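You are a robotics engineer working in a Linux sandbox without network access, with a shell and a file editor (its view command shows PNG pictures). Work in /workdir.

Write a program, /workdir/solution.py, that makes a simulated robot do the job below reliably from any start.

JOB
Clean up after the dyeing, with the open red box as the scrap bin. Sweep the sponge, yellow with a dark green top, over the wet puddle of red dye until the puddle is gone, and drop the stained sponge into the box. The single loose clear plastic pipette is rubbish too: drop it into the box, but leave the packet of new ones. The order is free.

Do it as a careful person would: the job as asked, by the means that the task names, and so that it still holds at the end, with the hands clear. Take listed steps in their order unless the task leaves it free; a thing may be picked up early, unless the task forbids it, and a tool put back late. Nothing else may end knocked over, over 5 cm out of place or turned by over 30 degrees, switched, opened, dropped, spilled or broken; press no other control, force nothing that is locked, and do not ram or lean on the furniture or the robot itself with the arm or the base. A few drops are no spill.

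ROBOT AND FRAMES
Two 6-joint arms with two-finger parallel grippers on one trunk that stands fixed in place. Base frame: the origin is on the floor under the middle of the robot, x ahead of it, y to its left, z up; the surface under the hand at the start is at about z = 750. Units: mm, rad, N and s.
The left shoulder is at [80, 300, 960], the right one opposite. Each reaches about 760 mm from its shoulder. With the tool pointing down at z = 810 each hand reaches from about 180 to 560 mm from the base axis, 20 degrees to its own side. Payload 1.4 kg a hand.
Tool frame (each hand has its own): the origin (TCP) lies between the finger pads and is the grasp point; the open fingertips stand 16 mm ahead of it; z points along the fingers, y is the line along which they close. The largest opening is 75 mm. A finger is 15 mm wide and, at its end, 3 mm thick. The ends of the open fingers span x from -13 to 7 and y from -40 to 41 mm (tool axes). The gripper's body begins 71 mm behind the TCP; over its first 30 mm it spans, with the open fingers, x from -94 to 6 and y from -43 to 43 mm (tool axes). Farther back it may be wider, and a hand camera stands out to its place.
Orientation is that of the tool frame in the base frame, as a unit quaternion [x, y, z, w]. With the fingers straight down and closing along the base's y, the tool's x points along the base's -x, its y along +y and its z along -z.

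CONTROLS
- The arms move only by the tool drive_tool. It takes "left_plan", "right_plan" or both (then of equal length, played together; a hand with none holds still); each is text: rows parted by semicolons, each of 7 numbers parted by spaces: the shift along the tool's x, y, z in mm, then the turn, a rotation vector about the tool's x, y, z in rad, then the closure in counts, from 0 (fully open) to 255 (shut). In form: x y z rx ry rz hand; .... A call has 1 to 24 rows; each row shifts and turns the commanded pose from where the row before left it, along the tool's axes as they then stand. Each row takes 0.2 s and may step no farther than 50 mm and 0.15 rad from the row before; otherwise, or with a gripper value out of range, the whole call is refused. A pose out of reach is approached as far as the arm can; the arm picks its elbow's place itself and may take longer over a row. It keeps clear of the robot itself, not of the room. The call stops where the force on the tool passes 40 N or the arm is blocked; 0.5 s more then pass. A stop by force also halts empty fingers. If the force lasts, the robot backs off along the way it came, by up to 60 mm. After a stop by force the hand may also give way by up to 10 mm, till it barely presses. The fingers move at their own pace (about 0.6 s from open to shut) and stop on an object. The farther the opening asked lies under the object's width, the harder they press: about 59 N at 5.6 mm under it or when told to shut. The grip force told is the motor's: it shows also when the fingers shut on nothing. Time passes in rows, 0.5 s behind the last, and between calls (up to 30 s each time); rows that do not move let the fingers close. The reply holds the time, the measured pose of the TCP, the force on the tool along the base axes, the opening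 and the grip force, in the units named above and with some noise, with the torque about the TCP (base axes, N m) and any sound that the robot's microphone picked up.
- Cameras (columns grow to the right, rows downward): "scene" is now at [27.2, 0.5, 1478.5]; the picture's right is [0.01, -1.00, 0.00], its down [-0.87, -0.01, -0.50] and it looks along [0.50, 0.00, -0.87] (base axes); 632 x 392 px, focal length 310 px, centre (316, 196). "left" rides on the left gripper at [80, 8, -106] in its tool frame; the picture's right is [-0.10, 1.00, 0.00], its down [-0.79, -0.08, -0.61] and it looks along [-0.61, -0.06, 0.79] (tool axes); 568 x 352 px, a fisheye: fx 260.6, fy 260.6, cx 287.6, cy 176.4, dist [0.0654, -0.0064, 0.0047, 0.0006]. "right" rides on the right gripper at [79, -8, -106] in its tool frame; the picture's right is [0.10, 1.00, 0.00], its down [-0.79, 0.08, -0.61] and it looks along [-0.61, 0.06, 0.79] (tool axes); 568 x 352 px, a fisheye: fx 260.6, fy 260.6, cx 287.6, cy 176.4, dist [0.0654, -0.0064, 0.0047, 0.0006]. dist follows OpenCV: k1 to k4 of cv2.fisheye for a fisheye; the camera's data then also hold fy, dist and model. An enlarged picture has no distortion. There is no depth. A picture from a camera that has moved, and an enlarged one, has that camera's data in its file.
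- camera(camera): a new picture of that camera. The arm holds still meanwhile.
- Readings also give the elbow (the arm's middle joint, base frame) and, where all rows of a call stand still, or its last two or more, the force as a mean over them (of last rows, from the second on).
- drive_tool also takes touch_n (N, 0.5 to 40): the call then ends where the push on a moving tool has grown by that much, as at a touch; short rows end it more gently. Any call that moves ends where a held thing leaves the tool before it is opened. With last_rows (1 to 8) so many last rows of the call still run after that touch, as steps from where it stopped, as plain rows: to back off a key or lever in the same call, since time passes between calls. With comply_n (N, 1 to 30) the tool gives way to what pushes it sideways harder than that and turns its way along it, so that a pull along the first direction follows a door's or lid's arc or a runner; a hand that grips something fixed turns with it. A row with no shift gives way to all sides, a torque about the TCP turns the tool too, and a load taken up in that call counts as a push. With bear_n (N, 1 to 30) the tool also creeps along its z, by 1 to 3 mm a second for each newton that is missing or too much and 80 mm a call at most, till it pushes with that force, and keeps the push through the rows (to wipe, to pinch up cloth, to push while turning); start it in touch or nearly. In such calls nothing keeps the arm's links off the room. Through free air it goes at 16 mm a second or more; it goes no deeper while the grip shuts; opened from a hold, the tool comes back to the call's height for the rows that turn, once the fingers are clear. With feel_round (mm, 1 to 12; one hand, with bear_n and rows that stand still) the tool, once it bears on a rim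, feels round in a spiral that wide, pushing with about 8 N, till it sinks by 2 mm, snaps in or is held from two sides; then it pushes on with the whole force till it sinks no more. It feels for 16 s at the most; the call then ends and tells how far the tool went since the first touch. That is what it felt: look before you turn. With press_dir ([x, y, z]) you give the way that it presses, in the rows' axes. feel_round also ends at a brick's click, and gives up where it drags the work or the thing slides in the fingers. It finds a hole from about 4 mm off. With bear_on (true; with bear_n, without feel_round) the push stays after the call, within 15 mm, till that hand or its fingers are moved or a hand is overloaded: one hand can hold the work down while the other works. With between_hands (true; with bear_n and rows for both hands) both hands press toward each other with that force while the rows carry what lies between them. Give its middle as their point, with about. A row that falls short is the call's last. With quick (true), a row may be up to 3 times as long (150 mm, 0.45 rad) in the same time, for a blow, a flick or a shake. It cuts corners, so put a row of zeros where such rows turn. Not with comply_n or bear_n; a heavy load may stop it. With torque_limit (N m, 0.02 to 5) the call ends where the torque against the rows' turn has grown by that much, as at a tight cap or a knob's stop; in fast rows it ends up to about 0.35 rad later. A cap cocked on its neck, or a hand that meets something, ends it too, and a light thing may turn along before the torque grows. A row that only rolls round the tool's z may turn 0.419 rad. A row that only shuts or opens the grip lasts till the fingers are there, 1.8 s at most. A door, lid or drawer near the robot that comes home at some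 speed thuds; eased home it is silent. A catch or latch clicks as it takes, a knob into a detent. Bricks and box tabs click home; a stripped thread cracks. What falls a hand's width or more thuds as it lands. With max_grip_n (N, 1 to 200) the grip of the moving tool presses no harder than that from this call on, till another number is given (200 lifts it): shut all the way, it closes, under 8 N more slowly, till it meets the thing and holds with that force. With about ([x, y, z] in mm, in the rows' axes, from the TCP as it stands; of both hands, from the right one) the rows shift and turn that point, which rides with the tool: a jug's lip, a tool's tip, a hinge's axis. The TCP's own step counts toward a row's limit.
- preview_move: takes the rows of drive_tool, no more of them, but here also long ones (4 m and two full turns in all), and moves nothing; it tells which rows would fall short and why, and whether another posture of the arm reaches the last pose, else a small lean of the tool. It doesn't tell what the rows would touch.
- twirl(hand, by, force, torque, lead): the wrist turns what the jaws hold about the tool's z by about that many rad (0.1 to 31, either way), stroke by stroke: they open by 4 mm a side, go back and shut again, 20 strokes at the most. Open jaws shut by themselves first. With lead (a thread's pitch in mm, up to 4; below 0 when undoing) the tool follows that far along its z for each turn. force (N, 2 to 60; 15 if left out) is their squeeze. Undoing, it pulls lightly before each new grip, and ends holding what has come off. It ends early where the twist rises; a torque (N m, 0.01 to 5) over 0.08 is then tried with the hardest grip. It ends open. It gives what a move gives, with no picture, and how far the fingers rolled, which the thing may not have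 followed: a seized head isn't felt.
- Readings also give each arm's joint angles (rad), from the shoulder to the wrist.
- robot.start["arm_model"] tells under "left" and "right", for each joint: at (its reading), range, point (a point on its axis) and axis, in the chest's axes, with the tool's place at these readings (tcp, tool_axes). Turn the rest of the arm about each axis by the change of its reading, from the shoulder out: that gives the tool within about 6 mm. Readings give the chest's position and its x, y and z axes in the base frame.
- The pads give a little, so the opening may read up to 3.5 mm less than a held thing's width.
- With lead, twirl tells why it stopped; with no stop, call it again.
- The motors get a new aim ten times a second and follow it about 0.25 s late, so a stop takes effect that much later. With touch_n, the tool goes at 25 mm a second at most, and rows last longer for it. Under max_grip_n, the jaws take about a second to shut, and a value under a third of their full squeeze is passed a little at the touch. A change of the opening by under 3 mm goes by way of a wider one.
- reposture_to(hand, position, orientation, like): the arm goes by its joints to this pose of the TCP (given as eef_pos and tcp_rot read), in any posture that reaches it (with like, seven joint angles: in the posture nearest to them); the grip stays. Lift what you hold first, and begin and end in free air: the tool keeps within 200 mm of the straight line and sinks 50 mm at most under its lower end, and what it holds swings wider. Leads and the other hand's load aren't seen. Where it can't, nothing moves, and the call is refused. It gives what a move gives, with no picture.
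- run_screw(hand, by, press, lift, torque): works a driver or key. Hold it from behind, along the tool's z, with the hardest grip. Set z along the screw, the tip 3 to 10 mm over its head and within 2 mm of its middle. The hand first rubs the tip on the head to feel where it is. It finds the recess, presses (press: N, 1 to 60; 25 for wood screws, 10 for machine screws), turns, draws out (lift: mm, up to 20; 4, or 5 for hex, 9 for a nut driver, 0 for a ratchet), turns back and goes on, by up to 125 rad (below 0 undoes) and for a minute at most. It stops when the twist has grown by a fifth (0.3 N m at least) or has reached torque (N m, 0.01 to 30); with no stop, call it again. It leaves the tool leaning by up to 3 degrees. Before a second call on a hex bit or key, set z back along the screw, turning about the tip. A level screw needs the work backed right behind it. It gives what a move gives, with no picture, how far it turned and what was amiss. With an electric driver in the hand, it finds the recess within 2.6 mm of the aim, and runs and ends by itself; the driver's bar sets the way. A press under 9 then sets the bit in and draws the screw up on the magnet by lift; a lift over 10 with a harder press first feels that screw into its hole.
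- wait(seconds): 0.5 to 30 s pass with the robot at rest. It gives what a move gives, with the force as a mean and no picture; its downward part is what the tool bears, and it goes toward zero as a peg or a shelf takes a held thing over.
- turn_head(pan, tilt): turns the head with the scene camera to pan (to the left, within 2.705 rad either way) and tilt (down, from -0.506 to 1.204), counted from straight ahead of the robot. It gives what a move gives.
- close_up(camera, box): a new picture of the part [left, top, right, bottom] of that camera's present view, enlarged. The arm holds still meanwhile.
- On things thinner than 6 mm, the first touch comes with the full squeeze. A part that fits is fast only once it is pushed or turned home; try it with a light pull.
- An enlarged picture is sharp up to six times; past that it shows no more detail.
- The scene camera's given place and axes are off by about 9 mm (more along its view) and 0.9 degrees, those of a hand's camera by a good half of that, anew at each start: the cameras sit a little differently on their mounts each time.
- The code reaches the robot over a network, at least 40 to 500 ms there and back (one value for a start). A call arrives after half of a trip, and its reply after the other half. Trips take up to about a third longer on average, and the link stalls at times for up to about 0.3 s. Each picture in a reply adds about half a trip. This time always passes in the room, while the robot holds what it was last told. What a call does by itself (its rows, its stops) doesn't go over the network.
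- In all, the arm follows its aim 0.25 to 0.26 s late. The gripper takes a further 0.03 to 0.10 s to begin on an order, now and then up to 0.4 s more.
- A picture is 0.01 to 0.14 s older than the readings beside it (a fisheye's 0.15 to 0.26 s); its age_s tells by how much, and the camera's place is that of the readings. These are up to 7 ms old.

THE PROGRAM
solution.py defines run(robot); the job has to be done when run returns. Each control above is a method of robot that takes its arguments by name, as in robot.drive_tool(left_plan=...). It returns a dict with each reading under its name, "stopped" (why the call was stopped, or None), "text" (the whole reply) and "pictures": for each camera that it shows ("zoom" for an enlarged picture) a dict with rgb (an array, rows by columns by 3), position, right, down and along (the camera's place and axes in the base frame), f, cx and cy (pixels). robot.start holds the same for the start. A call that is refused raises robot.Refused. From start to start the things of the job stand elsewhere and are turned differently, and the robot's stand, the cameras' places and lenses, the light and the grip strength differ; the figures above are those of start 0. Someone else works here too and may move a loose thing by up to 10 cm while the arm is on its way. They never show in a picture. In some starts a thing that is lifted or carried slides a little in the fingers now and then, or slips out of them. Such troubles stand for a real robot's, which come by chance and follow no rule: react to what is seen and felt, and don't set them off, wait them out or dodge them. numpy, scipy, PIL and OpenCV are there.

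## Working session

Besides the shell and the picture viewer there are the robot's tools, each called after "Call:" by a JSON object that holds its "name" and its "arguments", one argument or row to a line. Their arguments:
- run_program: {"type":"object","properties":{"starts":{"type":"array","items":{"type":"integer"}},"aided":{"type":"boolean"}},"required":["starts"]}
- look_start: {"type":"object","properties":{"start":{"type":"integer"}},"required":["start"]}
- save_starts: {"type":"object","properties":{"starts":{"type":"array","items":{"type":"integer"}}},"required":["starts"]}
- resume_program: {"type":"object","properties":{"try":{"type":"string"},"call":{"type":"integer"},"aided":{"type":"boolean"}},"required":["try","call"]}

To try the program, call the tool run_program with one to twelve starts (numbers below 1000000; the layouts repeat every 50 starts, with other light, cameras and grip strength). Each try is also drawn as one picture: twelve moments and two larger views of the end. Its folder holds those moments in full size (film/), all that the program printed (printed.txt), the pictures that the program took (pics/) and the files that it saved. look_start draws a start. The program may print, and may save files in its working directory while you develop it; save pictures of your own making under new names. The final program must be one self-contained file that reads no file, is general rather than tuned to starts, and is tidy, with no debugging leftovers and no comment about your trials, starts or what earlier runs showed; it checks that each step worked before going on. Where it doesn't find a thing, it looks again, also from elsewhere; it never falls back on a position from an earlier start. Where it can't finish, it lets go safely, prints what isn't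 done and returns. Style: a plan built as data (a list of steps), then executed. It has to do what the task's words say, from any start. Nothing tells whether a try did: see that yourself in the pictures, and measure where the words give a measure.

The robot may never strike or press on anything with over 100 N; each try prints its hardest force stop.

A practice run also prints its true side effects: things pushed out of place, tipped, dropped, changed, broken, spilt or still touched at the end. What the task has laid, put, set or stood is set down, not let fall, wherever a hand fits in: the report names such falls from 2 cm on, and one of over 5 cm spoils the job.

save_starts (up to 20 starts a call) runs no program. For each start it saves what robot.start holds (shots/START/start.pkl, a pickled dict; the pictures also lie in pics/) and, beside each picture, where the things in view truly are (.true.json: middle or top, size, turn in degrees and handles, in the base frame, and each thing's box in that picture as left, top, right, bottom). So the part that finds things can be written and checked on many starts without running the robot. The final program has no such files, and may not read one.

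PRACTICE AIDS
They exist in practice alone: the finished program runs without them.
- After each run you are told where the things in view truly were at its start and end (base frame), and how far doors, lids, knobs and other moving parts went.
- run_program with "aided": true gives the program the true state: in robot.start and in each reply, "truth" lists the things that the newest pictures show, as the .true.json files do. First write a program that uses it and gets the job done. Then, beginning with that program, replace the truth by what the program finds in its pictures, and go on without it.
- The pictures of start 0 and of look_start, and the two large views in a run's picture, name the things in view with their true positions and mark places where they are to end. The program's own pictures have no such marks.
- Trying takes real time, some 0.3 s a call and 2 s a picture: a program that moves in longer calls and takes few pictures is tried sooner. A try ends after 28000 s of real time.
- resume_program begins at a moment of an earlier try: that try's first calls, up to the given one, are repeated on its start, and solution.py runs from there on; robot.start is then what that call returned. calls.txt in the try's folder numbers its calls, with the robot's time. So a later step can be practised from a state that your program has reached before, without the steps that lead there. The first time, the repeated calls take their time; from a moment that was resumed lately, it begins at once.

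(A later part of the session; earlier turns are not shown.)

```bash
cd /workdir; cat dev/p3_arm.py
```

```text
# ---------------------------------------------------------------- the arms

FINGERS_DOWN = np.diag([-1.0, 1.0, -1.0])
TIP = np.array([-2.0, 0.0, 16.0])            # middle of the fingertips, in tool axes
WIDE_OPEN = 75.0
TRAVEL_FLOOR = RIM + 35                      # nothing on the hand goes lower than this on the way


def tool_rotation(yaw, pitch, roll=0.0):
    """Fingers down and facing along yaw, then leant forward by pitch and sideways by roll."""
    angles = np.stack(np.broadcast_arrays(yaw, roll, np.negative(pitch)), -1)
    return Rotation.from_euler('ZXY', angles).as_matrix() @ FINGERS_DOWN


def finger_shape(gap, side):
    """Points over one finger, in tool axes: a wedge that grows wider and thicker from its tip."""
    layers = []
    for height in np.linspace(0, 84, 12):
        width, thickness = max(16, 8 + 0.8 * height), np.interp(height, [15, 32, 70], [3, 6.5, 22])
        along = 6 - np.linspace(0, width, int(2.5 + width / 9))
        layers.append(grid(along, side * (gap / 2 + np.r_[0, thickness]), [16 - height]))
    return np.vstack(layers)


def hand_shape(gap):
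    """Points over the fingers, body and camera of a hand, in tool axes."""
    parts = [finger_shape(gap, -1), finger_shape(gap, 1)]
    parts.append(grid(np.linspace(-96, 8, 7), np.linspace(-48, 48, 7), [-72, -90, -108]))
    parts.append(grid([-80, -43, -6], [-36, 0, 36], [-130, -160, -190, -220]))
    parts.append(grid([62, 80, 98], [-25, -8, 8, 25], [-124, -106, -88]))
    parts.append(grid([15, 30, 45], [0], [-125]))
    return np.vstack(parts)


def placed(points, position, rotation):
    """Tool-frame points in the base frame, for one pose or for many."""
    return points @ np.swapaxes(rotation, -1, -2) + np.asarray(position)[..., None, :]


def box_clearance(box, points):
    """The least distance of each set of points from the four walls of the box."""
    local = abs((points - box.place) @ turned(box.yaw))[..., :2] - BOX_HALF
    sideways = np.where(local.max(-1) < 0, -local.max(-1) - 2, np.linalg.norm(np.maximum(local, 0), axis=-1))
    return np.hypot(sideways, np.maximum(points[..., 2] - RIM, 0)).min(-1)


class Obstacles:
    """The tall things beside which the hands work: the box, and the pot if it has been seen."""

    def __init__(self, box, pot):
        self.box, self.pot = box, pot
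        self.pot_points = pot and cKDTree(np.vstack(pot_parts(pot)))

    def clearance(self, points):
        """The room left by each set of points. Room to the pot counts for more, since less of it is needed."""
        room = box_clearance(self.box, points)
        if self.pot:
            room = np.minimum(room, 3 * self.pot_points.query(points, distance_upper_bound=14)[0].min(-1) - 4)
        return room


class Arm:
    """The reach of one arm. A posture is (swing, wrist radius, wrist height, lean, side lean, roll)."""

    FOREARM_BEND = 0.24

    def __init__(self, start, side):
        model = start['arm_model'][side]
        joints = np.array(model['point']) + start['chest position']
        tcp = np.array(model['tcp']) + start['chest position']
        wrist = np.r_[joints[6][:2], joints[5][2]]
        self.base = np.r_[joints[0][:2], 0.0]
        self.shoulder = np.array([np.linalg.norm((joints[1] - joints[0])[:2]), joints[1][2]])
        self.upper, self.fore = np.linalg.norm(joints[3] - joints[1]), np.linalg.norm(joints[4] - joints[3])
        self.link = np.linalg.norm(wrist - joints[4])
        self.wrist = np.array(model['tool_axes']) @ (wrist - tcp)
        self.bend_limit, self.roll_limit = model['range'][4][1], model['range'][6][1]

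    def bearing(self, place):
        return np.arctan2(*(place - self.base)[1::-1])

    def distance(self, place):
        return np.linalg.norm((place - self.base)[..., :2], axis=-1)

    def posture(self, position, rotation):
        wrist = position + rotation @ self.wrist - self.base
        swing = np.arctan2(wrist[..., 1], wrist[..., 0])
        local = turned(-swing) @ rotation @ FINGERS_DOWN
        lean = np.arctan2(-local[..., 0, 2], local[..., 2, 2])
        return np.stack([swing, np.hypot(wrist[..., 0], wrist[..., 1]) - self.link * np.sin(lean),
                         wrist[..., 2] + self.link * np.cos(lean), lean,
                         np.arcsin(np.clip(-local[..., 1, 2], -1, 1)),
                         np.arctan2(local[..., 1, 0], local[..., 1, 1])], -1)

    def pose(self, posture):
        swing, radius, height, lean, side, roll = posture
        rotation = turned(swing) @ Rotation.from_euler('YXZ', [-lean, side, roll]).as_matrix() @ FINGERS_DOWN
        wrist = heading(swing) * (radius + self.link * np.sin(lean)) + UP * (height - self.link * np.cos(lean))
        return self.base + wrist - rotation @ self.wrist, rotation

    def slack(self, position, rotation):
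        """How far these poses are inside the arm's reach and joint ranges, in mm or its like."""
        _, radius, height, lean, side, roll = np.moveaxis(self.posture(position, rotation), -1, 0)
        out, up = radius - self.shoulder[0], height - self.shoulder[1]
        stretch = np.hypot(out, up)
        cosine = (self.fore ** 2 + stretch ** 2 - self.upper ** 2) / (2 * self.fore * stretch)
        bend = np.pi - lean - np.arctan2(out, up) - np.arccos(np.clip(cosine, -1, 1)) - self.FOREARM_BEND
        return np.minimum.reduce([self.upper + self.fore - stretch, out - 120, 200 * (self.bend_limit - abs(bend)),
                                  200 * (1.2 - abs(side)), 200 * (self.roll_limit - abs(roll))])

    def drawn_in(self, position, rotation):
        """This pose, brought nearer if it is a little out of reach."""
        for _ in range(20):
            if self.slack(position, rotation) > 3:
                break
            position = position - 3 * heading(self.bearing(position))
        return position, rotation


class Hand:
    """One arm with its gripper and camera."""

    def __init__(self, robot, side):
        self.robot, self.side, self.arm = robot, side, Arm(robot.start, side)
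        self.gains = wood_gains(robot.start['pictures'][side]['rgb'])
        self.mount = None                    # the camera's place in tool axes
        self.opening = WIDE_OPEN
        self.load = None
        self.read(robot.start)

    def read(self, reply):
        self.position = np.array(reply[self.side + '_eef_pos'], float)
        self.rotation = Rotation.from_quat(reply[self.side + '_tcp_rot']).as_matrix()
        self.gap = reply[self.side + '_finger_gap']
        self.squeeze = reply[self.side + '_finger_force']
        self.borne = reply[self.side + '_contact_force'][2]

    def look(self):
        self.pause(0.5)
        picture = take_picture(self.robot, self.side, self.gains)
        if self.mount is not None:
            picture['position'] = self.position + self.rotation @ self.mount
        return picture

    def tip(self):
        return self.position + self.rotation @ TIP

    def finger_outlines(self):
        """The two fingers in the base frame, made a little thicker than they are."""
        return [placed(np.vstack([finger_shape(self.gap + more, side) for more in (-4, 4)]) + [0, 0, 2],
                       self.position, self.rotation) for side in (-1, 1)]

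    def shape(self):
        points = hand_shape(max(self.gap, self.opening))
        return np.vstack([points, self.load.points]) if self.load else points

    def play(self, steps, **options):
        """Run rows of (shift, turn). Returns why the arm stopped early, if it did."""
        counts = round(255 * (1 - self.opening / WIDE_OPEN))
        for first in range(0, len(steps), 24):
            plan = '; '.join(' '.join('%.4f' % value for value in step) + ' %d' % counts
                             for step in steps[first:first + 24])
            reply = self.robot.drive_tool(**{self.side + '_plan': plan}, **options)
            self.read(reply)
            if reply['stopped']:
                return reply['stopped']
        return None

    def steps(self, poses, stride):
        """Rows that lead from the measured pose through these poses."""
        position, rotation, steps = self.position, self.rotation, []
        for goal, facing in poses:
            turn = Rotation.from_matrix(rotation.T @ facing).as_rotvec()
            count = int(max(1, np.ceil(np.linalg.norm(goal - position) / stride), np.ceil(np.linalg.norm(turn) / 0.13)))
            for i in range(count):
                axes = rotation @ Rotation.from_rotvec(turn * i / count).as_matrix()
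                steps.append(np.r_[(goal - position) @ axes, turn] / count)
            position, rotation = goal, facing
        return steps

    def run(self, steps, **options):
        stopped = self.play(steps, **options)
        if stopped:
            raise Trouble('the %s hand was stopped: %s' % (self.side, stopped))

    def follow(self, poses, stride=30.0):
        self.run(self.steps(poses, stride))

    def move(self, position, rotation, tolerance=6.0, stride=20.0):
        """Go straight there, then make up for what the soft joints fell short. Lifts off what it lands on."""
        shift = position - self.position
        for _ in range(6):
            self.follow([(self.position + shift, rotation)], stride)
            miss = position - self.position
            if np.linalg.norm(miss) < tolerance:
                return
            if miss[2] < 0 and self.borne > 9:
                self.follow([(self.position + 50 * UP, self.rotation)])
                raise Trouble('the %s hand meets something on its way down' % self.side)
            shift = miss.clip(-30, 30) * (1.0 if miss @ shift > 0 else 0.7)
        if np.linalg.norm(miss) > tolerance + 12:
            raise Trouble('the %s hand does not get where it should' % self.side)

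    def sink_to(self, position, rotation):
        """Come to this pose straight from above, so that the joints' friction bends the arm alike each time."""
        above = np.r_[position[:2], max(self.position[2], position[2] + 17)]
        self.follow([(above, rotation), (position, rotation)], stride=9)

    def raised(self, position, rotation):
        """This pose lifted to the height of travel."""
        lowest = placed(self.shape(), position, rotation)[:, 2].min()
        return self.arm.drawn_in(position + UP * max(0.0, TRAVEL_FLOOR - lowest), rotation)

    def rise(self):
        position, rotation = self.raised(self.position, self.rotation)
        if position[2] > self.position[2] + 60:
            self.move(*self.arm.drawn_in(self.position + 55 * UP, rotation), tolerance=25)
        if position[2] > self.position[2] + 5:
            self.move(position, rotation, tolerance=12)

    def travel(self, position, rotation):
        """Rise, and go over everything on the table to above this pose, swinging while the arm is short."""
        self.rise()
        goal = self.raised(position, rotation)
        start, end = self.arm.posture(self.position, self.rotation), self.arm.posture(*goal)
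        t = np.linspace(0, 1, 101)[:, None]
        outward = np.sign(self.arm.distance(goal[0]) - self.arm.distance(self.position))
        postures = start + (end - start) * (t + outward * t * (1 - t) * [1, -1, 0, -1, 0, 0])
        effort = np.cumsum((abs(np.diff(postures, axis=0)) / [0.07, 30, 30, 0.09, 0.09, 0.11]).max(1))
        path = [self.raised(*self.arm.pose(postures[i])) for i in np.searchsorted(effort, np.arange(1, effort[-1]))]
        self.follow(path + [goal], stride=45)

    def park(self):
        """Go out of the head camera's way; a load is kept over the table, in case it slips."""
        position = np.array([490.0, 380.0, 920.0] if self.load else [270.0, 450.0, 930.0])
        position[1] *= 1 if self.side == 'left' else -1
        if np.linalg.norm(self.position - position) > 40:
            self.travel(position, tool_rotation(self.arm.bearing(position), self.load.grasp.pitch if self.load else 0))

    def fingers(self, opening, **options):
        if opening != self.opening:
            self.opening = opening
            self.play([np.zeros(6)], **options)

    def pause(self, seconds=1.0):
        self.read(self.robot.wait(seconds=seconds))

    def let_go(self, opening):
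        self.load = None
        self.fingers(opening)
        self.pause()
        self.rise()

    def swing(self, turn):
        """Take the hand's weight off the table, and turn it about the upright through its fingertips."""
        if turn:
            self.follow([(self.position + 12 * UP, self.rotation)])
            facing = turned(turn) @ self.rotation
            self.follow([self.arm.drawn_in(self.tip() - facing @ TIP, facing)])

    def slide(self, shift, axes, force=None):
        """Shift the aim without turning it, bearing down with this force if one is given.

        Drag twists the soft wrist but not the aim, so axes are the tool's axes as they stand in free air.
        """
        count = 1 + int(np.linalg.norm(shift) / 20)
        options = bearing_down(force, axes) if force else {}
        self.run([np.r_[shift @ axes / count, 0, 0, 0]] * count, **options)

    def touch_down(self, force):
        """Sink until the hand bears lightly on what is under it."""
        for _ in range(3):
            height = self.position[2]
            self.play([np.zeros(6)] * 7, **bearing_down(force, self.rotation))
            if height - self.position[2] < 8:
                return

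    def holds(self):
        """Whether the fingers have a firm hold of a load."""
        return bool(self.load) and self.gap > self.load.kind.gaps[0] and self.squeeze > 3

    def confirm_hold(self, when):
        if not self.holds():
            raise Trouble('the %s slips %s' % (self.load.kind.name, when))


def bearing_down(force, axes):
    return {'bear_n': force, 'press_dir': (-UP @ axes).tolist()}


def balanced(picture, gains):
    return dict(picture, rgb=(picture['rgb'] * gains).astype(np.float32))


def take_picture(robot, camera, gains):
    return balanced(robot.camera(camera=camera)['pictures'][camera], gains)


def take_close_up(robot, camera, gains, frame, points):
    """An enlarged picture of these points; frame is a whole picture from the camera's present place."""
    size = np.array(frame['rgb'].shape[1::-1])
    pixels = project(frame, points)
    low = np.clip(pixels.min(0), 0, size - 40)
    high = np.clip(pixels.max(0), low + 40, size)
    reply = robot.close_up(camera=camera, box=[int(value) for value in (*low, *high)])
    return balanced(reply['pictures']['zoom'], gains)
```

```bash
cd /workdir; cat dev/p4_job.py
```

```text
# ---------------------------------------------------------------- choosing poses

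PIPETTE_OPENING = 27.0                       # the fingers' opening around the pipette
GRIP = 18.0
STROKE, LANE = 45.0, 15.0                    # half a wiping stroke, and how far the strokes lie apart
LANES = [0.0, 0.0, LANE, LANE, 0.0, -LANE, -LANE]
# The stages of going down to the sponge: the fingertips' height over it, and how far they may be off to the side.
STAGES = [(30.0, 15.0), (10.0, 2.5), (-7.0, 3.5)]
# Where along the pipette it may be pinched, and what each place costs: only the bulb gives a hold to carry it by.
PINCHES = {BULB: 0.0, 25.0: 28.0, 45.0: 28.0, 57.0: 34.0, 68.0: 56.0}

# A pose of the tool; for a grasp also its forward lean, what it costs, and where along the pipette it is.
Choice = namedtuple('Choice', 'position rotation pitch cost along', defaults=(0.0, 0.0, 0.0))
# What a hand holds: its kind, its outline in tool axes, and the pose at which it was picked up.
Load = namedtuple('Load', 'kind points grasp')
# A kind of load: the fingers' gaps in a firm hold, their opening to let it go, the margin that it
# needs inside the box, and what makes a good fall.
Kind = namedtuple('Kind', 'name gaps opening margin fall_cost')


def lacking(value, wanted):
    return np.maximum(wanted - value, 0)


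def cheapest(choices):
    return min(filter(None, choices), key=lambda choice: choice.cost, default=None)


def plan_grasp(hand, spot, yaw, opening, obstacles, best_pitch, keep):
    """The best pose with the fingertips at spot and the hand facing along yaw or against it, or None.

    keep is an earlier choice whose rotation is to be kept if it can be.
    """
    yaw, pitch, roll = grid([yaw, yaw + np.pi], np.radians(range(0, 39, 3)), np.radians(span(27, 3))).T
    rotations = tool_rotation(yaw, pitch, roll)
    positions = spot - rotations @ TIP
    slack = np.minimum(*(hand.arm.slack(positions + UP * lift, rotations) for lift in (0, 60)))
    clearance, reached = np.zeros(len(yaw)), slack > 4
    points = placed(hand_shape(opening), positions[reached], rotations[reached])
    clearance[reached] = np.minimum(obstacles.clearance(points), obstacles.clearance(points + 22 * UP))
    cost = (35 * abs(pitch - best_pitch) + 45 * abs(roll) + 300 * roll ** 2
            + 10 * abs(wrapped(yaw - hand.arm.bearing(spot)))
            + 0.6 * lacking(slack, 25) + 0.7 * lacking(clearance, 28) + 4 * lacking(clearance, 14))
    if keep:
        cost += 40 * Rotation.from_matrix(keep.rotation.T @ rotations).magnitude()
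    best = np.argmin(np.where(clearance > 7, cost, np.inf))
    return Choice(positions[best], rotations[best], pitch[best], cost[best]) if clearance[best] > 7 else None


def sponge_grasp(hand, sponge, depth, obstacles, keep=None):
    spot = sponge.place + UP * (sponge.size[2] / 2 - depth)
    return plan_grasp(hand, spot, sponge.yaw, WIDE_OPEN, obstacles, 0.35, keep)


def pinch_spot(pipette, along):
    return np.r_[pipette.place[:2], TABLE + 1] + along * heading(pipette.yaw)


def pipette_line(pipette):
    return pipette.place + np.outer(np.linspace(-PIPETTE_HALF, PIPETTE_HALF, 17), heading(pipette.yaw))


def pipette_grasp(hand, pipette, along, obstacles, best_pitch, keep=None):
    grasp = plan_grasp(hand, pinch_spot(pipette, along), pipette.yaw, PIPETTE_OPENING, obstacles, best_pitch, keep)
    return grasp and grasp._replace(along=along, cost=grasp.cost + PINCHES[along])


def plan_swing(pipette, grasp, obstacles):
    """The turn about its pinch that a pipette needs, if any, before it can be taken by the bulb and lifted."""
    bodies = [np.vstack([pipette_line(pipette) + UP * height for height in range(10, 100, 6)]),
              placed(hand_shape(10), grasp.position, grasp.rotation)]
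    if grasp.along != BULB:
        facing = tool_rotation(pipette.yaw, 0.2)
        bodies.append(placed(hand_shape(PIPETTE_OPENING + 12), pinch_spot(pipette, BULB) - facing @ TIP, facing))
    pivot, turns = pinch_spot(pipette, grasp.along), span(0.7, 0.1)
    cramped = sum(lacking(obstacles.clearance(placed(body - pivot, pivot, turned(turns))), 16) for body in bodies)
    return turns[np.argmin(cramped + 12 * abs(turns))]


def pipette_fall_cost(points):
    """For pipettes in the box's axes: best is one that goes in bulb first and has a diagonal to topple along."""
    line = points[:, -1] - points[:, 0]
    toward = line[:, :2] / np.linalg.norm(line[:, :2], axis=1, keepdims=True)
    run = ((BOX_HALF - np.sign(toward) * points[:, 0, :2]) / np.maximum(abs(toward), 1e-6)).min(1)
    return 0.5 * (lacking(run, 140) + lacking(line[:, 2], 100) + lacking(140, line[:, 2]))


def sponge_fall_cost(points):
    """For sponges in the box's axes: best is one that lies level."""
    return 0.2 * np.ptp(points[..., 2], axis=1)


PIPETTE = Kind('pipette', (7, 15), 40.0, 28.0, pipette_fall_cost)
SPONGE = Kind('sponge', (10, 68), 72.0, 17.0, sponge_fall_cost)


def pipette_load(pipette, grasp):
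    return Load(PIPETTE, (pipette_line(pipette)[::4] - grasp.position) @ grasp.rotation, grasp)


def sponge_load(sponge, grasp):
    middle = np.r_[sponge.place[:2], TABLE + sponge.size[2] / 2]
    corners = grid(*[[-half, half] for half in sponge.size / 2]) @ turned(sponge.yaw).T + middle
    return Load(SPONGE, (corners - grasp.position) @ grasp.rotation, grasp)


def plan_drop(hand, load, box, least_margin):
    """The best pose from which to let the load fall into the box, or None.

    The load's lower end is at the rim or under it, and at least least_margin inside the walls.
    Higher parts may be nearer to the walls, since they follow it in.
    """
    angles = np.radians(grid(-np.arange(0, 81, 5), span(36, 9), span(63, 9)))
    rotations = turned(hand.arm.bearing(box.place)) @ Rotation.from_euler('YXZ', angles).as_matrix() @ FINGERS_DOWN
    outline = load.points @ np.swapaxes(turned(-box.yaw) @ rotations, 1, 2)
    bottom = outline[..., 2:].min(1, keepdims=True)
    leeway = 0.2 * (outline[..., 2:] - bottom)
    low, high = (outline[..., :2] + leeway).min(1), (outline[..., :2] - leeway).max(1)
    shifts = grid(span(30, 6), span(30, 6), [12, 0, -12, -26, -40])
    margins = (BOX_HALF - 2 - (high - low)[:, None] / 2 - abs(shifts[:, :2])).min(-1)
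    turn, shift = np.nonzero(margins >= least_margin)
    origins, rotations = shifts[shift] - np.c_[(low + high) / 2, bottom[:, 0]][turn], rotations[turn]
    positions = origins @ turned(box.yaw).T + np.r_[box.place[:2], RIM]
    slack = np.minimum(*(hand.arm.slack(positions + UP * lift, rotations) for lift in (0, 25 - shifts[shift, 2:])))
    cost = (load.kind.fall_cost(outline[turn] + origins[:, None]) + 2 * lacking(margins[turn, shift], load.kind.margin)
            + lacking(slack, 22) + 0.25 * shifts[shift, 2] + 15 * abs(rotations[:, 2, 1]) + 10 * rotations[:, 2, 2])
    order = np.flatnonzero(slack > 5)
    order = order[np.argsort(cost[order])]
    shape = hand_shape(load.kind.opening)
    for first in range(0, len(order), 500):
        batch = order[first:first + 500]
        points = placed(shape, positions[batch], rotations[batch])
        beside = (abs((points - box.place) @ turned(box.yaw))[..., :2] > BOX_HALF).any(-1)
        clear = batch[(box_clearance(box, points) > 16) & ~(beside & (points[..., 2] < RIM - 15)).any(1)]
        if len(clear):
            return Choice(positions[clear[0]], rotations[clear[0]])
    return None


def plan_wipe(hand, spot, obstacles):
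    """The pose with the sponge flat over this spot from which strokes to both sides are free."""
    turn, ahead, aside = grid(np.radians(span(100, 10)), span(32, 8), span(36, 12)).T
    yaws = hand.arm.bearing(spot) + turn
    rotations = tool_rotation(yaws, hand.load.grasp.pitch)
    outline = hand.load.points @ np.swapaxes(rotations, 1, 2)
    middles = spot - np.c_[outline.mean(1)[:, :2], outline.min(1)[:, 2]]
    middles += ahead[:, None] * heading(yaws) + aside[:, None] * rotations[..., 1]
    slack, clearance = [], []
    for along, across in grid([-LANE, LANE + 5], [-STROKE, 0, STROKE]):
        ends = middles + along * heading(yaws) + across * rotations[..., 1]
        slack.append(hand.arm.slack(ends, rotations))
        clearance.append(obstacles.clearance(placed(hand.shape(), ends, rotations)))
    slack, clearance = np.min(slack, 0), np.min(clearance, 0)
    cost = 10 * abs(turn) + abs(ahead) + 0.7 * abs(aside) + 0.6 * lacking(slack, 30) + 2 * lacking(clearance, 30)
    cost[(slack < -10) | (clearance < 12)] = np.inf
    best = np.argmin(cost)
    if np.isinf(cost[best]):
        raise Trouble('the dye is out of reach')
    return Choice(middles[best], rotations[best], cost=cost[best])


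def plan_set_down(giver, taker, picture, obstacles):
    """Where giver can lay the pipette on bare wood so that taker can pick it up by the bulb, or None."""
    area, step = (270, 760, -330, 130), 2.0
    view, _ = top_view(picture, area, TABLE, step)
    bare = cv2.morphologyEx((colours(view)['wood'] > 0.5).astype(np.uint8), cv2.MORPH_CLOSE, np.ones((2, 2)))
    room = cv2.distanceTransform(np.pad(bare, 1), cv2.DIST_L2, 3)[1:-1, 1:-1] * step
    x, y, yaw, tilt = grid(range(300, 620, 12), range(-240, 100, 12), np.radians(span(110, 10)), [0, 0.1, 0.2]).T
    bulbs = np.c_[x, y, np.full(len(x), TABLE + 1)]
    along = np.linspace(-PIPETTE_HALF, PIPETTE_HALF, 12) - BULB
    cells = (bulbs[:, None] + along[:, None] * heading(yaw)[:, None] - [area[0], area[2], 0])[..., 1::-1] / step + 0.5
    free = (np.vstack([sample(room, part) for part in np.array_split(cells, 4)]) - 14 * (along < 30)).min(1)
    backward = giver.load.points[-1, 0] > giver.load.points[0, 0]
    rotations = tool_rotation(yaw + np.pi * backward, giver.load.grasp.pitch + (-tilt if backward else tilt))
    positions = bulbs - rotations @ TIP
    theirs = tool_rotation(yaw, np.clip((taker.arm.distance(bulbs) - 430) / 260, 0.1, 0.5))
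    slack = np.minimum(giver.arm.slack(positions + 40 * UP, rotations),
                       taker.arm.slack(bulbs - theirs @ TIP + 60 * UP, theirs))
    cost = (2 * lacking(free, 35) + lacking(slack, 25) + 8 * abs(yaw) + 100 * tilt
            + 0.15 * np.maximum(taker.arm.distance(bulbs) - 470, 0))
    hopeful = np.flatnonzero((free > 12) & (slack > 8))
    hopeful = hopeful[np.argsort(cost[hopeful])[:600]]
    for facing in (rotations[hopeful], theirs[hopeful]):
        clearance = obstacles.clearance(placed(hand_shape(PIPETTE.opening), bulbs[hopeful] - facing @ TIP, facing))
        cost[hopeful] += np.where(clearance > 15, lacking(clearance, 35), np.inf)
    return cheapest(Choice(positions[i], rotations[i], cost=cost[i]) for i in hopeful if np.isfinite(cost[i]))


# ---------------------------------------------------------------- the job

class Job:
    """The hands, the head camera, what is known of the table, and the steps that clean it."""

    HEAD_POSES = [(0.0, 0.95), (-0.3, 0.85), (0.3, 1.05)]
    BIN_AREA = (270.0, 900.0, -380.0, 130.0)
    PIPETTE_AREAS = [(300.0, 760.0, 0.0, 460.0), (270.0, 730.0, -340.0, 160.0), (500.0, 900.0, -380.0, 220.0)]

    def __init__(self, robot):
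        self.robot = robot
        self.left, self.right = self.hands = Hand(robot, 'left'), Hand(robot, 'right')
        self.head, self.frame, self.gains = None, None, np.ones(3)
        self.offset = np.zeros(3)            # from where the head camera sees things to where the hands find them
        self.box = self.pot = self.puddle = None
        self.sponge_depth = 25.0             # how far the fingertips go down its sides
        self.sponge_used = False

    # looking

    def turn_head(self, head):
        """Turn the head, and balance its camera's colours on the table as it is seen from there."""
        if head != self.head:
            self.robot.turn_head(pan=head[0], tilt=head[1])
            self.head, self.frame = head, take_picture(self.robot, 'scene', self.gains)
            table, _ = top_view(self.view(self.BIN_AREA), self.BIN_AREA, TABLE, 3.0)
            self.gains = self.gains * wood_gains(table, STEEP_WOOD)

    def view(self, area, height=0.0):
        """An enlarged head picture of this part of the table."""
        corners = grid(area[:2], area[2:], [TABLE, TABLE + height])
        picture = take_close_up(self.robot, 'scene', self.gains, self.frame, corners)
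        return dict(picture, position=picture['position'] + self.offset)

    def clear_view(self):
        for hand in self.hands:
            hand.park()

    def search(self, name, find):
        """Look for something with the hands out of the way, if need be from several head poses."""
        self.clear_view()
        for head in self.HEAD_POSES:
            self.turn_head(head)
            found = find()
            if found:
                return found
        raise Trouble('the %s is not to be seen' % name)

    def trim(self, shift):
        """Shift all that the head camera sees, so that it agrees with what a hand has found."""
        shift = shift * [1, 1, 0]
        self.offset = self.offset + shift
        self.box, self.pot, self.puddle = (thing and thing._replace(place=thing.place + shift)
                                           for thing in (self.box, self.pot, self.puddle))

    def close_in(self, name, from_head, from_hand):
        """Find a thing with the head camera and then with a hand's, and trim the head camera by the difference.

        A large difference may be a moved thing, so it counts only if the head sees the thing in the same place again.
        """
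        before = None
        for _ in range(3):
            self.locate_box()
            seen = self.search(name, from_head)
            hand, grasp, found = from_hand(seen)
            if apart(found, seen) < 24 or before and apart(seen, before) < 5:
                self.trim(found.place - seen.place)
                return hand, grasp, found
            before = seen
        raise Trouble('the %s does not stay put' % name)

    def obstacles(self):
        return Obstacles(self.box, self.pot)

    def locate_box(self):
        self.box = self.search('box', lambda: find_box(self.view(self.BIN_AREA, BOX_HEIGHT)))

    def box_has_moved(self, if_hidden):
        """Look at the box again past the arms."""
        seen = find_box(self.view(around(self.box.place, 190), BOX_HEIGHT))
        if not seen:
            return if_hidden
        return apart(seen, self.box) > 10 or abs(wrapped(seen.yaw - self.box.yaw, np.pi / 2)) > 0.15

    def loose_sponge(self):
        for area in (self.BIN_AREA, WORK_AREA):
            picture = self.view(area)
            sponge = find_sponge(picture, WORK_AREA)
            if sponge and not behind_box(picture, self.box, sponge.place[None, None]).all():
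                return sponge
        return None

    def loose_pipette(self):
        """The pipette, unless it is in the box. The pot is looked for along with it, since it may hide a part."""
        for area in self.PIPETTE_AREAS:
            picture = self.view(area, 60)
            self.pot = find_pot(picture, area) or self.pot
            bodies = [box_corners(self.box), *(pot_outlines(self.pot) if self.pot else [])]
            rough = find_pipette(picture, area, 0.55, bodies)
            if rough:
                near = around(rough.place, 105)
                pipette = find_pipette(self.view(near), near, 0.68, bodies, rough.yaw + span(0.2, 0.04))
                if pipette:
                    return pipette
        return None

    def sponge_under(self, hand, expected):
        picture = hand.look()
        sponge = find_sponge(picture, around(expected.place, 130))
        if not sponge:
            raise Trouble('the sponge is not where it was')
        return gauge_sponge(picture, sponge, hand.finger_outlines())

    def pipette_under(self, hand, expected, along):
        bodies, yaws = [box_corners(self.box), *hand.finger_outlines()], expected.yaw + span(0.2, 0.04)
        return find_pipette(hand.look(), around(expected.place, 135), 0.48, bodies, yaws, along)

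    # handling

    def holder(self, kind):
        """The hand that has a firm hold of this kind of thing, if any. A load that is slipping is put back."""
        for hand in self.hands:
            if not hand.holds():
                self.put_back(hand)
        return next((hand for hand in self.hands if hand.load and hand.load.kind is kind), None)

    def put_back(self, hand):
        """Set down what is between the fingers, if anything, where it was picked up."""
        if hand.load:
            hand.pause()
            if hand.gap > 1.5:
                self.set_down(hand, hand.load.grasp)
            hand.load = None

    def hover(self, hand, grasp, name, find):
        """Look for a thing with the hand's camera from above its grasp, if need be from several heights."""
        if not grasp:
            raise Trouble('the %s is out of reach' % name)
        for attempt, back in enumerate((70, 110, 90)):
            position = grasp.position + 25 * UP - back * grasp.rotation[:, 2]
            if not attempt:
                hand.travel(position, grasp.rotation)
                hand.fingers(WIDE_OPEN)
            hand.move(position, grasp.rotation, tolerance=5)
            found = find()
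            if found:
                return hand, grasp, found
        raise Trouble('the %s is not where it was' % name)

    def grip(self, hand, load):
        opening = hand.opening
        hand.fingers(0.0, max_grip_n=GRIP)
        if not load.kind.gaps[0] < hand.gap < load.kind.gaps[1]:
            gap = hand.gap
            hand.fingers(opening)
            raise Trouble('the fingers shut to %.0f mm, not on the %s' % (gap, load.kind.name))
        hand.load = load

    def lift(self, hand):
        hand.rise()
        hand.confirm_hold('as it is lifted')
        return hand

    def hover_over_sponge(self, sponge):
        hand = self.right
        return self.hover(hand, sponge_grasp(hand, sponge, self.sponge_depth, self.obstacles()), 'sponge',
                          lambda: find_sponge(hand.look(), around(sponge.place, 130)))

    def straddle_sponge(self):
        """Lower the open fingers on both sides of the sponge, looking at each stage whether they are over it."""
        hand, grasp, sponge = self.close_in('sponge', self.loose_sponge, self.hover_over_sponge)
        stage = 0
        for _ in range(12):
            aim, before = sponge, grasp
            grasp = sponge_grasp(hand, aim, self.sponge_depth, self.obstacles(), before)
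            if not grasp:
                raise Trouble('the sponge is out of reach')
            if np.linalg.norm(grasp.position - before.position) > 35:
                hand.travel(grasp.position, grasp.rotation)
            height, tolerance = STAGES[stage]
            hand.sink_to(grasp.position + (self.sponge_depth + height) * UP, grasp.rotation)
            sponge = self.sponge_under(hand, aim)
            miss = abs((sponge.place - hand.tip()) @ turned(aim.yaw))
            if apart(sponge, aim) > 20 or abs(wrapped(sponge.yaw - aim.yaw, np.pi)) > 0.17:
                stage = 0
            elif miss[0] < 12 and miss[1] < tolerance:
                stage += 1
            if stage == len(STAGES):
                hand.sink_to(grasp.position, grasp.rotation)
                return hand, grasp, aim
        raise Trouble('the hand does not come to rest over the sponge')

    def pick_sponge(self):
        """Grip the sponge across its width; if it has to be taken again, the grip goes deeper."""
        hand, grasp, sponge = self.straddle_sponge()
        self.sponge_depth = 28.0
        self.grip(hand, sponge_load(sponge, grasp))
        return self.lift(hand)

    def pipette_taker(self, pipette):
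        """The hand and grasp for the pipette; best is one from which it gets to the box without changing hands."""
        obstacles, options = self.obstacles(), []
        for hand in self.hands:
            grasp = cheapest(pipette_grasp(hand, pipette, along, obstacles, 0.1) for along in PINCHES)
            if grasp and grasp.along == BULB and not plan_drop(hand, pipette_load(pipette, grasp), self.box, 22):
                grasp = pipette_grasp(hand, pipette, BULB, obstacles, 0.45)
                grasp = grasp._replace(cost=grasp.cost + 40)
            options.append((hand, grasp))
        return min(options, key=lambda option: option[1].cost if option[1] else np.inf)

    def hover_over_pipette(self, pipette):
        hand, grasp = self.pipette_taker(pipette)
        return self.hover(hand, grasp, 'pipette', lambda: self.pipette_under(hand, pipette, grasp.along))

    def straddle_pipette(self):
        """Set the fingertips down on both sides of the pipette, once a close look shows them to be over it."""
        hand, grasp, pipette = self.close_in('pipette', self.loose_pipette, self.hover_over_pipette)
        hand.fingers(PIPETTE_OPENING)
        for _ in range(5):
            aim, grasp = pipette, pipette_grasp(hand, pipette, grasp.along, self.obstacles(), grasp.pitch, grasp)
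            if not grasp:
                raise Trouble('the pipette is out of reach')
            hand.move(grasp.position + 22 * UP, grasp.rotation, tolerance=2.5, stride=15)
            pipette = self.pipette_under(hand, aim, grasp.along)
            if not pipette or (abs((pipette.place - aim.place) @ turned(aim.yaw))[:2] > [22, 14]).any():
                raise Trouble('the pipette is not where it was')
            self.trim(pipette.place - aim.place)
            miss = abs((pinch_spot(pipette, grasp.along) - hand.tip()) @ turned(aim.yaw))
            if miss[0] < 6 and miss[1] < 3.2 and abs(wrapped(pipette.yaw - aim.yaw)) < 0.1:
                hand.move(hand.position - 14 * UP, grasp.rotation, tolerance=15, stride=6)
                hand.touch_down(2)
                return hand, grasp._replace(position=grasp.position + pipette.place - aim.place), pipette
        raise Trouble('the hand does not come to rest over the pipette')

    def pick_pipette(self):
        """Lift the pipette by its bulb. If the pot is in the way, first swing it out by the part that is free."""
        for _ in range(4):
            hand, grasp, pipette = self.straddle_pipette()
            if grasp.along == BULB:
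                self.grip(hand, pipette_load(pipette, grasp))
            else:
                hand.fingers(13.0)
                hand.touch_down(2)
                hand.fingers(0.0, max_grip_n=GRIP)
            hand.swing(plan_swing(pipette, grasp, self.obstacles()))
            if hand.load:
                return self.lift(hand)
            hand.let_go(18.0)
        raise Trouble('the pipette does not come clear of the pot')

    def set_down(self, hand, place):
        hand.travel(place.position, place.rotation)
        hand.move(place.position + 25 * UP, place.rotation, tolerance=4)
        hand.move(place.position + 8 * UP, place.rotation, tolerance=15, stride=6)
        hand.touch_down(2)
        hand.let_go(hand.load.kind.opening)

    def hand_over(self, hand):
        """Lay the pipette where the other hand can take it. False if there is no room for that."""
        self.locate_box()
        other = self.right if hand is self.left else self.left
        place = plan_set_down(hand, other, self.view(self.BIN_AREA), self.obstacles())
        if place:
            self.set_down(hand, place)
        return place is not None

    def lower_into_box(self, hand, drop, settled):
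        """Bring the load to this pose. False if the box is seen to have moved, unless its place is settled."""
        hand.travel(drop.position, drop.rotation)
        hand.move(*hand.raised(drop.position, drop.rotation), tolerance=8)
        hand.confirm_hold('on the way to the box')
        if not settled and self.box_has_moved(if_hidden=True):
            return False
        try:
            hand.move(drop.position, drop.rotation, tolerance=5, stride=10)
        except Trouble:
            if hand.holds():                 # a load that slips out here falls into the box anyway
                raise
        return settled or not (hand.holds() and self.box_has_moved(if_hidden=False))

    def drop_in_box(self, hand, margins):
        """Lower the load into the box and let go. False if this hand cannot get it there."""
        settled = False
        for _ in range(5):
            drop = next(filter(None, (plan_drop(hand, hand.load, self.box, margin) for margin in margins)), None)
            if not drop:
                return False
            if self.lower_into_box(hand, drop, settled):
                hand.let_go(hand.load.kind.opening)
                return True
            before = self.box
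            self.locate_box()
            settled = apart(self.box, before) < 4
        raise Trouble('the box does not stay put')

    def rub(self, hand, spot):
        """Sweep the sponge to and fro over this spot, bearing lightly on the table.

        Drag and pressure bend the soft arm, so each stroke's aim allows for what the earlier ones were off.
        """
        flat = plan_wipe(hand, spot, self.obstacles())
        hand.travel(flat.position, flat.rotation)
        hand.move(flat.position + 15 * UP, flat.rotation, tolerance=4)
        hand.confirm_hold('on the way to the puddle')
        hand.touch_down(3)
        self.sponge_used = True
        axes = np.array([np.cross(flat.rotation[:, 1], UP), flat.rotation[:, 1]])    # ahead and across
        aim = axes @ (hand.position - flat.position)
        allowance = {side: np.array([-12.0, 22.0 * side]) for side in (1, -1)}
        try:
            for lane, side in grid(LANES, [1, -1]):
                before, aim = aim, allowance[side] + [lane, side * STROKE]
                hand.slide((aim - before) @ axes, flat.rotation, force=3)
                off = aim - axes @ (hand.position - flat.position)
                allowance[side] = np.clip((allowance[side] + off) / 2, -32, 32)
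                hand.confirm_hold('while wiping')
        finally:
            hand.slide(25 * UP - aim @ axes, flat.rotation)
            hand.slide(45 * UP, flat.rotation)

    # steps

    def get_ready(self):
        """Move the hands out of the view, and find out how their cameras sit."""
        self.turn_head(self.HEAD_POSES[0])
        for hand in self.hands:
            pictures = [balanced(self.robot.start['pictures'][hand.side], hand.gains)]
            hand.park()
            for turn in (0.4, -0.8, 0.0):
                if hand.mount is None:
                    pictures.append(hand.look())
                    hand.mount = camera_mount(pictures, hand.position, hand.rotation, hand.gap)
                if hand.mount is None:
                    hand.move(hand.position, turned(turn) @ hand.rotation)
        self.locate_box()

    def bin_pipette(self):
        """Bring the pipette to the box, by way of the table if the hand that has it cannot reach."""
        for _ in range(2):
            hand = self.holder(PIPETTE) or self.pick_pipette()
            if self.drop_in_box(hand, (22,) if hand is self.left else (22, 14, 8)):
                break
            if not self.hand_over(hand) and self.drop_in_box(hand, (14, 8)):
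                break
        else:
            raise Trouble('neither hand gets the pipette to the box')
        self.locate_box()
        if self.loose_pipette():
            raise Trouble('the pipette lies outside the box')

    def wipe_puddle(self):
        """Wipe until the wood looks clean and a further round changes nothing."""
        if not self.puddle:
            self.puddle = self.search('puddle', lambda: find_puddle(self.view(self.BIN_AREA), self.box))
        hand = self.holder(SPONGE) or self.pick_sponge()
        puddle = self.puddle
        area, aim, before = around(puddle.place, 100), puddle.place, None
        for _ in range(5):
            if self.box_has_moved(if_hidden=True):
                self.locate_box()
            self.rub(hand, aim)
            stain = self.search('wiped spot', lambda: find_stain(self.view(area), puddle, self.box))
            if stain.drop is None and stain.strength < 0.06 and before and (before.map - stain.map).max() < 0.012:
                return
            aim, before = puddle.place if stain.drop is None else stain.drop, stain
        self.set_down(hand, plan_wipe(hand, puddle.place, self.obstacles()))
        raise Trouble('some dye is left on the table, so the sponge needs a new grip')

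    def bin_sponge(self):
        if not self.drop_in_box(self.holder(SPONGE) or self.pick_sponge(), (12, 6, 0)):
            raise Trouble('the box is out of reach')
        self.clear_view()
        if self.loose_sponge():
            raise Trouble('the sponge lies outside the box')

    def stand_clear(self):
        """Put back whatever is still held, and move the hands away."""
        for hand in self.hands:
            self.put_back(hand)
        self.clear_view()


# A step is tried so many times, provided that the job has what it needs by then.
Step = namedtuple('Step', 'goal action tries needs')

PLAN = [
    Step('find the box', Job.get_ready, tries=2, needs=[]),
    Step('drop the pipette into the box', Job.bin_pipette, tries=8, needs=['box']),
    Step('move the hands clear', Job.stand_clear, tries=2, needs=[]),
    Step('wipe up the puddle', Job.wipe_puddle, tries=6, needs=['box']),
    Step('drop the sponge into the box', Job.bin_sponge, tries=6, needs=['box', 'sponge_used']),
    Step('move the hands clear', Job.stand_clear, tries=2, needs=[]),
]


def carry_out(job, step):
    if not all(getattr(job, need) for need in step.needs):
        return False
    for _ in range(step.tries):
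        try:
            step.action(job)
            return True
        except (Trouble, job.robot.Refused) as trouble:
            print('%s: %s' % (step.goal, trouble))
    return False


def run(robot):
    job = Job(robot)
    for step in PLAN:
        print('%s: %s' % (step.goal, 'done' if carry_out(job, step) else 'NOT DONE'))
```

```bash
cd /workdir; cat dev/build.sh dev/wrap.py dev/logs.py dev/ev.py dev/t_show.py dev/t_left.py dev/t_sp5.py
```

```text
cd /workdir/dev
cat p1_geo.py p2_see.py p3_arm.py p4_job.py > main.py
if [ "$1" = final ]; then cp main.py ../solution.py; else cat main.py wrap.py > ../solution.py; fi


# ---- development wrapper ----
import pickle as _pk, sys as _sys, time as _time
_TRACE = []; _last = None
def _who():
    f, names = _sys._getframe(2), []
    while f:
        if isinstance(f.f_locals.get('self'), Job) and not f.f_code.co_name.startswith('<'): names.append(f.f_code.co_name)
        f = f.f_back
    return '/'.join(names[::-1][1:] or names)
def _restart(robot):
    d = _pk.load(open('/workdir/shots/%s/start.pkl' % open('/workdir/dev/resume.txt').read().strip(), 'rb'))
    d.update({k: v for k, v in robot.drive_tool(left_plan='0 0 0 0 0 0 0', right_plan='0 0 0 0 0 0 0').items() if k != 'pictures'}); return d
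class _Spy:
    def __init__(s, robot):
        s._r = robot; s.start = robot.start if 'arm_model' in robot.start and len(robot.start.get('pictures', {})) == 3 else _restart(robot); s.Refused = robot.Refused; s.log = []; s.t = 0
        s._add('start', {}, s.start, '')
    def _add(s, n, kw, r, tag):
        e = {k: v for k, v in r.items() if k != 'pictures'}
        e['pictures'] = {c: {k: (v if k != 'rgb' else cv2.imencode('.png', np.ascontiguousarray(v))[1]) for k, v in p.items()} for c, p in r.get('pictures', {}).items()}
        s.log.append((n, kw, e, tag)); s.t = r.get('time', s.t)
        if r.get('stopped'): _note('STOP ' + r['stopped'])
    def __getattr__(s, n):
        f = getattr(s._r, n)
        def g(**kw):
            r = f(**kw); s._add(n, kw, r, _who()); return r
        return g
def _fmt(v):
    if isinstance(v, Thing): return '%s yaw %.0f s %.3f %s' % (v.place.round(1), np.degrees(v.yaw), v.score, np.round(v.size, 1) if v.size is not None else '')
    if isinstance(v, Stain):
        global _last
        d = (_last - v.map).max() if _last is not None and _last.shape == v.map.shape else -1; _last = v.map
        return '%s strength %.3f mean %.3f change %.3f' % (None if v.drop is None else v.drop.round(0), v.strength, v.map.mean(), d)
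    if isinstance(v, Choice): return '%s ypr%s cost %.0f along %.0f' % (v.position.round(0), np.round(Rotation.from_matrix(v.rotation @ FINGERS_DOWN).as_euler('ZXY', degrees=True)[[0, 2, 1]] * [1, -1, 1]), v.cost, v.along)
    return str(np.round(v, 1)) if isinstance(v, np.ndarray) else str(v)
def _note(t): _TRACE.append('%d t%.0f %s' % (len(_spy.log) - 1, _spy.t, t))
_lg = Hand.let_go
def _let_go(h, o):
    if not h.load: _note('SWUNG at %s gap %.1f' % (h.position.round(0), h.gap)); return _lg(h, o)
    _note('LET GO %s at %s gap %.1f planned pts %s' % (h.load.kind.name, h.position.round(0), h.gap, placed(h.load.points, h.position, h.rotation).mean(0).round(0)))
    if 'truth' in _spy.start:
        r = _spy.camera(camera=h.side); r2 = _spy.camera(camera='scene')
        T = {t['name']: t for t in r['truth'] + r2['truth']}
        _note('   truth ' + ' '.join('%s %s' % (n, T[n]['centre']) for n in (h.load.kind.name, 'gift box') if n in T))
    _lg(h, o)
Hand.let_go = _let_go
def _traced(name, f):
    def g(*a, **k):
        v = f(*a, **k); _note('%s %s' % (name, _fmt(v))); return v
    return g
for _n in [n for n in list(globals()) if n.startswith(('find_', 'plan_')) and n != 'plan_grasp' or n in ('camera_mount', 'sponge_grasp', 'gauge_sponge')]: globals()[_n] = _traced(_n, globals()[_n])
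_pg = Job.grip
def _grip(s, hand, load):
    _note('GRIP %s %s at %s' % (hand.side, _fmt(load.grasp), hand.position.round(0))); _pg(s, hand, load); _note('   gap %.1f' % hand.gap)
Job.grip = _grip
_pt = Job.pipette_taker
def _taker(s, p):
    h, g = _pt(s, p); _note('TAKER %s %s' % (h.side, _fmt(g))); return h, g
Job.pipette_taker = _taker
_print = print
def print(*a): _print(*a); _note('PRINT ' + ' '.join(map(str, a)))
_run = run
def run(robot):
    global _spy
    _spy = _Spy(robot)
    import os
    if os.path.exists('/workdir/dev/short'): del PLAN[2:]
    try: _run(_spy)
    finally:
        _pk.dump(_spy.log, open('log.pkl', 'wb')); open('trace.txt', 'w').write('\n'.join(_TRACE) + '\n')
import pickle,cv2,glob,numpy as np
from mont import mont
def load(path):
    L=pickle.load(open(path+'/log.pkl','rb'))
    for n,kw,e,tag in L:
        for p in e['pictures'].values(): p['rgb']=cv2.imdecode(p['rgb'],1)
    return L
def pics(path):
    return [(i,tag,c,p,e) for i,(n,kw,e,tag) in enumerate(load(path)) for c,p in e['pictures'].items()]
def show(path,out,sel=None,cols=3,scale=1.0):
    P=[x for x in pics(path) if (sel is None and x[0]>0) or (sel is not None and sel(x))]
    M=mont([cv2.resize(x[3]['rgb'][...,::-1],None,fx=scale,fy=scale,interpolation=cv2.INTER_AREA) for x in P],cols,['%d %s'%(x[0],x[1]) for x in P]); cv2.imwrite(out,M)
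import sys,glob
from logs import *
from main import *
V=[]
for run in sorted(glob.glob('../runs/%s_*'%sys.argv[1]),key=lambda r:int(r.split('start')[1])):
    L=load(run); last={}; ev=[]
    for i,(n,kw,e,tag) in enumerate(L):
        for t in e.get('truth',[]):
            if t['name'] in ('pipette','sponge','gift box'):
                v=np.array(t['centre']); o=last.get(t['name']); last[t['name']]=v
                if o is not None and np.linalg.norm(v-o)>(3 if t['name']=='gift box' else 7) and (t['name']=='gift box' or 'rub' not in tag and max(v[2],o[2])<(763 if t['name']=='pipette' else 790)): ev.append('%d:%s%s@%s'%(i,t['name'][:3],(v-o).astype(int),tag.split('/')[-1][:8]))
    tr=open(run+'/trace.txt').read().splitlines()
    st=[l.split('strength')[1].split()[0] for l in tr if 'strength' in l]
    g=[int(l.split()[0]) for l in tr if 'GRIP right' in l and 'along 0' in l]
    gaps=g and ['%.0f'%e['right_finger_gap'] for n,kw,e,t in L[g[0]+1:g[0]+4]]
    print(run.split('/')[-1],'stain',*st,'| gaps',*gaps,'|',*ev,'|',*[l.split(': ')[-1] for l in tr if ('PRINT' in l and not l.endswith(': done')) or 'STOP' in l],'swings',sum('SWUNG' in l for l in tr),'relay',sum('plan_set_down' in l for l in tr))
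    w=[l for l in tr if 'find_puddle [' in l]
    if not w or not st: continue
    c=np.array(w[0].split('[')[1].split(']')[0].split(),float); g=np.ones(3)
    k=[int(l.split()[0]) for l in tr if 'strength' in l]
    ims=[top_view(balanced(L[j][2]['pictures']['zoom'],g),around(c,100),TABLE,1.25)[0][::-1,::-1,::-1] for j in (int(w[0].split()[0]),k[0],k[-1])]
    im=np.clip(np.vstack(ims),0,255).astype(np.uint8).copy(); cv2.putText(im,run.split('start')[1],(2,14),0,0.5,(255,255,255)); V.append(im)
cv2.imwrite('../out/m.png',np.hstack(V))
import sys
from logs import *
from main import *
L=load('../runs/'+sys.argv[1]); g=wood_gains(L[0][2]['pictures']['scene']['rgb']); print(g)
V=[]
for j in map(int,sys.argv[2:]):
    for c,p in L[j][2]['pictures'].items():
        im=p['rgb']; s=480/im.shape[0]; V.append(cv2.resize(im,None,fx=s,fy=s)[:480,:,::-1]); print(j,c,im.shape,(im[...,0]>=250).mean())
cv2.imwrite('../out/m.png',np.hstack(V))
import sys
from logs import *
from main import *
L=load('../runs/'+sys.argv[1]); a,b=int(sys.argv[2]),int(sys.argv[3]); prev=None
for i,(n,kw,e,tag) in enumerate(L):
    if n!='drive_tool' or 'left_plan' not in kw: continue
    p=np.array(e['left_eef_pos']); R=Rotation.from_quat(e['left_tcp_rot']).as_matrix()
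    if a<=i<=b:
        rows=np.array([r.split() for r in kw['left_plan'].split(';')],float); sh=prev[1]@rows[:,:3].sum(0)
        ypr=np.round(Rotation.from_matrix(R@FINGERS_DOWN).as_euler('ZXY',degrees=True)[[0,2,1]]*[1,-1,1]).astype(int)
        T={t['name']:t['centre'] for t in e.get('truth',[])}
        print(i,'B' if 'bear_n' in kw else ' ','r%d'%len(rows),'cmd',sh.round().astype(int),'->',p.round().astype(int),ypr,'F',np.round(e['left_contact_force']).astype(int),'g%.0f'%e['left_finger_gap'],np.array(T.get('pipette',[0])).astype(int),np.array(T.get('gift box',[0])).astype(int)[:2],(e['stopped'] or '')[:45])
    prev=p,R
import sys
from logs import *
from main import *
L=load('../runs/'+sys.argv[1]); tr=open('../runs/'+sys.argv[1]+'/trace.txt').read().splitlines()
a,b=int(sys.argv[2]),int(sys.argv[3])
for i in range(a,b):
    n,kw,e,tag=L[i]
    for l in tr:
        if int(l.split()[0])==i and ('gauge' in l or 'sponge_grasp' in l or 'find_sponge' in l): print('     ',l.split(' ',2)[2][:62])
    if 'right_eef_pos' not in e: continue
    s={t['name']:t for t in e.get('truth',[])}.get('sponge',{})
    R=Rotation.from_quat(e['right_tcp_rot']).as_matrix()
    ypr=np.round(Rotation.from_matrix(R@FINGERS_DOWN).as_euler('ZXY',degrees=True)[[0,2,1]]*[1,-1,1]).astype(int)
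    print(i,'tip',np.round(np.array(e['right_eef_pos'])+R@TIP,1),ypr,'gap',e['right_finger_gap'],'F',np.round(e['right_contact_force']).astype(int),s.get('centre'),s.get('top_z'))
```

```bash
cd /workdir; sh dev/build.sh; ls runs/032_start172; cat runs/032_start172/printed.txt | head -40; ls runs/032_start172/pics | head -100 | tr '\n' ' '
```

```text
calls.txt
film
film.png
log.pkl
pics
printed.txt
solution.py
trace.txt
find the box: done
drop the pipette into the box: the pipette is not where it was
drop the pipette into the box: the pipette is not to be seen
drop the pipette into the box: the pipette is not to be seen
drop the pipette into the box: the pipette is not to be seen
drop the pipette into the box: the pipette is not to be seen
drop the pipette into the box: the pipette is not to be seen
drop the pipette into the box: the pipette is not to be seen
drop the pipette into the box: the pipette is not to be seen
drop the pipette into the box: NOT DONE
move the hands clear: done
wipe up the puddle: the sponge slips as it is lifted
wipe up the puddle: done
drop the sponge into the box: done
move the hands clear: done
000_left.json 000_left.png 000_right.json 000_right.png 000_scene.json 000_scene.png 002_scene.json 002_scene.png 003_zoom.json 003_zoom.png 007_left.json 007_left.png 011_right.json 011_right.png 012_zoom.json 012_zoom.png 013_zoom.json 013_zoom.png 014_zoom.json 014_zoom.png 015_zoom.json 015_zoom.png 021_left.json 021_left.png 025_zoom.json 025_zoom.png 026_zoom.json 026_zoom.png 028_zoom.json 028_zoom.png 034_left.json 034_left.png 039_left.json 039_left.png 045_zoom.json 045_zoom.png 046_zoom.json 046_zoom.png 047_zoom.json 047_zoom.png 053_left.json 053_left.png 058_left.json 058_left.png 064_left.json 064_left.png 069_left.json 069_left.png 088_zoom.json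 088_zoom.png 089_zoom.json 089_zoom.png 090_zoom.json 090_zoom.png 092_zoom.json 092_zoom.png 094_zoom.json 094_zoom.png 097_scene.json 097_scene.png 098_zoom.json 098_zoom.png 099_zoom.json 099_zoom.png 100_zoom.json 100_zoom.png 102_zoom.json 102_zoom.png 105_scene.json 105_scene.png 106_zoom.json 106_zoom.png 107_zoom.json 107_zoom.png 108_zoom.json 108_zoom.png 110_zoom.json 110_zoom.png 111_zoom.json 111_zoom.png 114_scene.json 114_scene.png 115_zoom.json 115_zoom.png 116_zoom.json 116_zoom.png 117_zoom.json 117_zoom.png 118_zoom.json 118_zoom.png 120_zoom.json 120_zoom.png 121_zoom.json 121_zoom.png 124_scene.json 124_scene.png 125_zoom.json 125_zoom.png 126_zoom.json 126_zoom.png 
```

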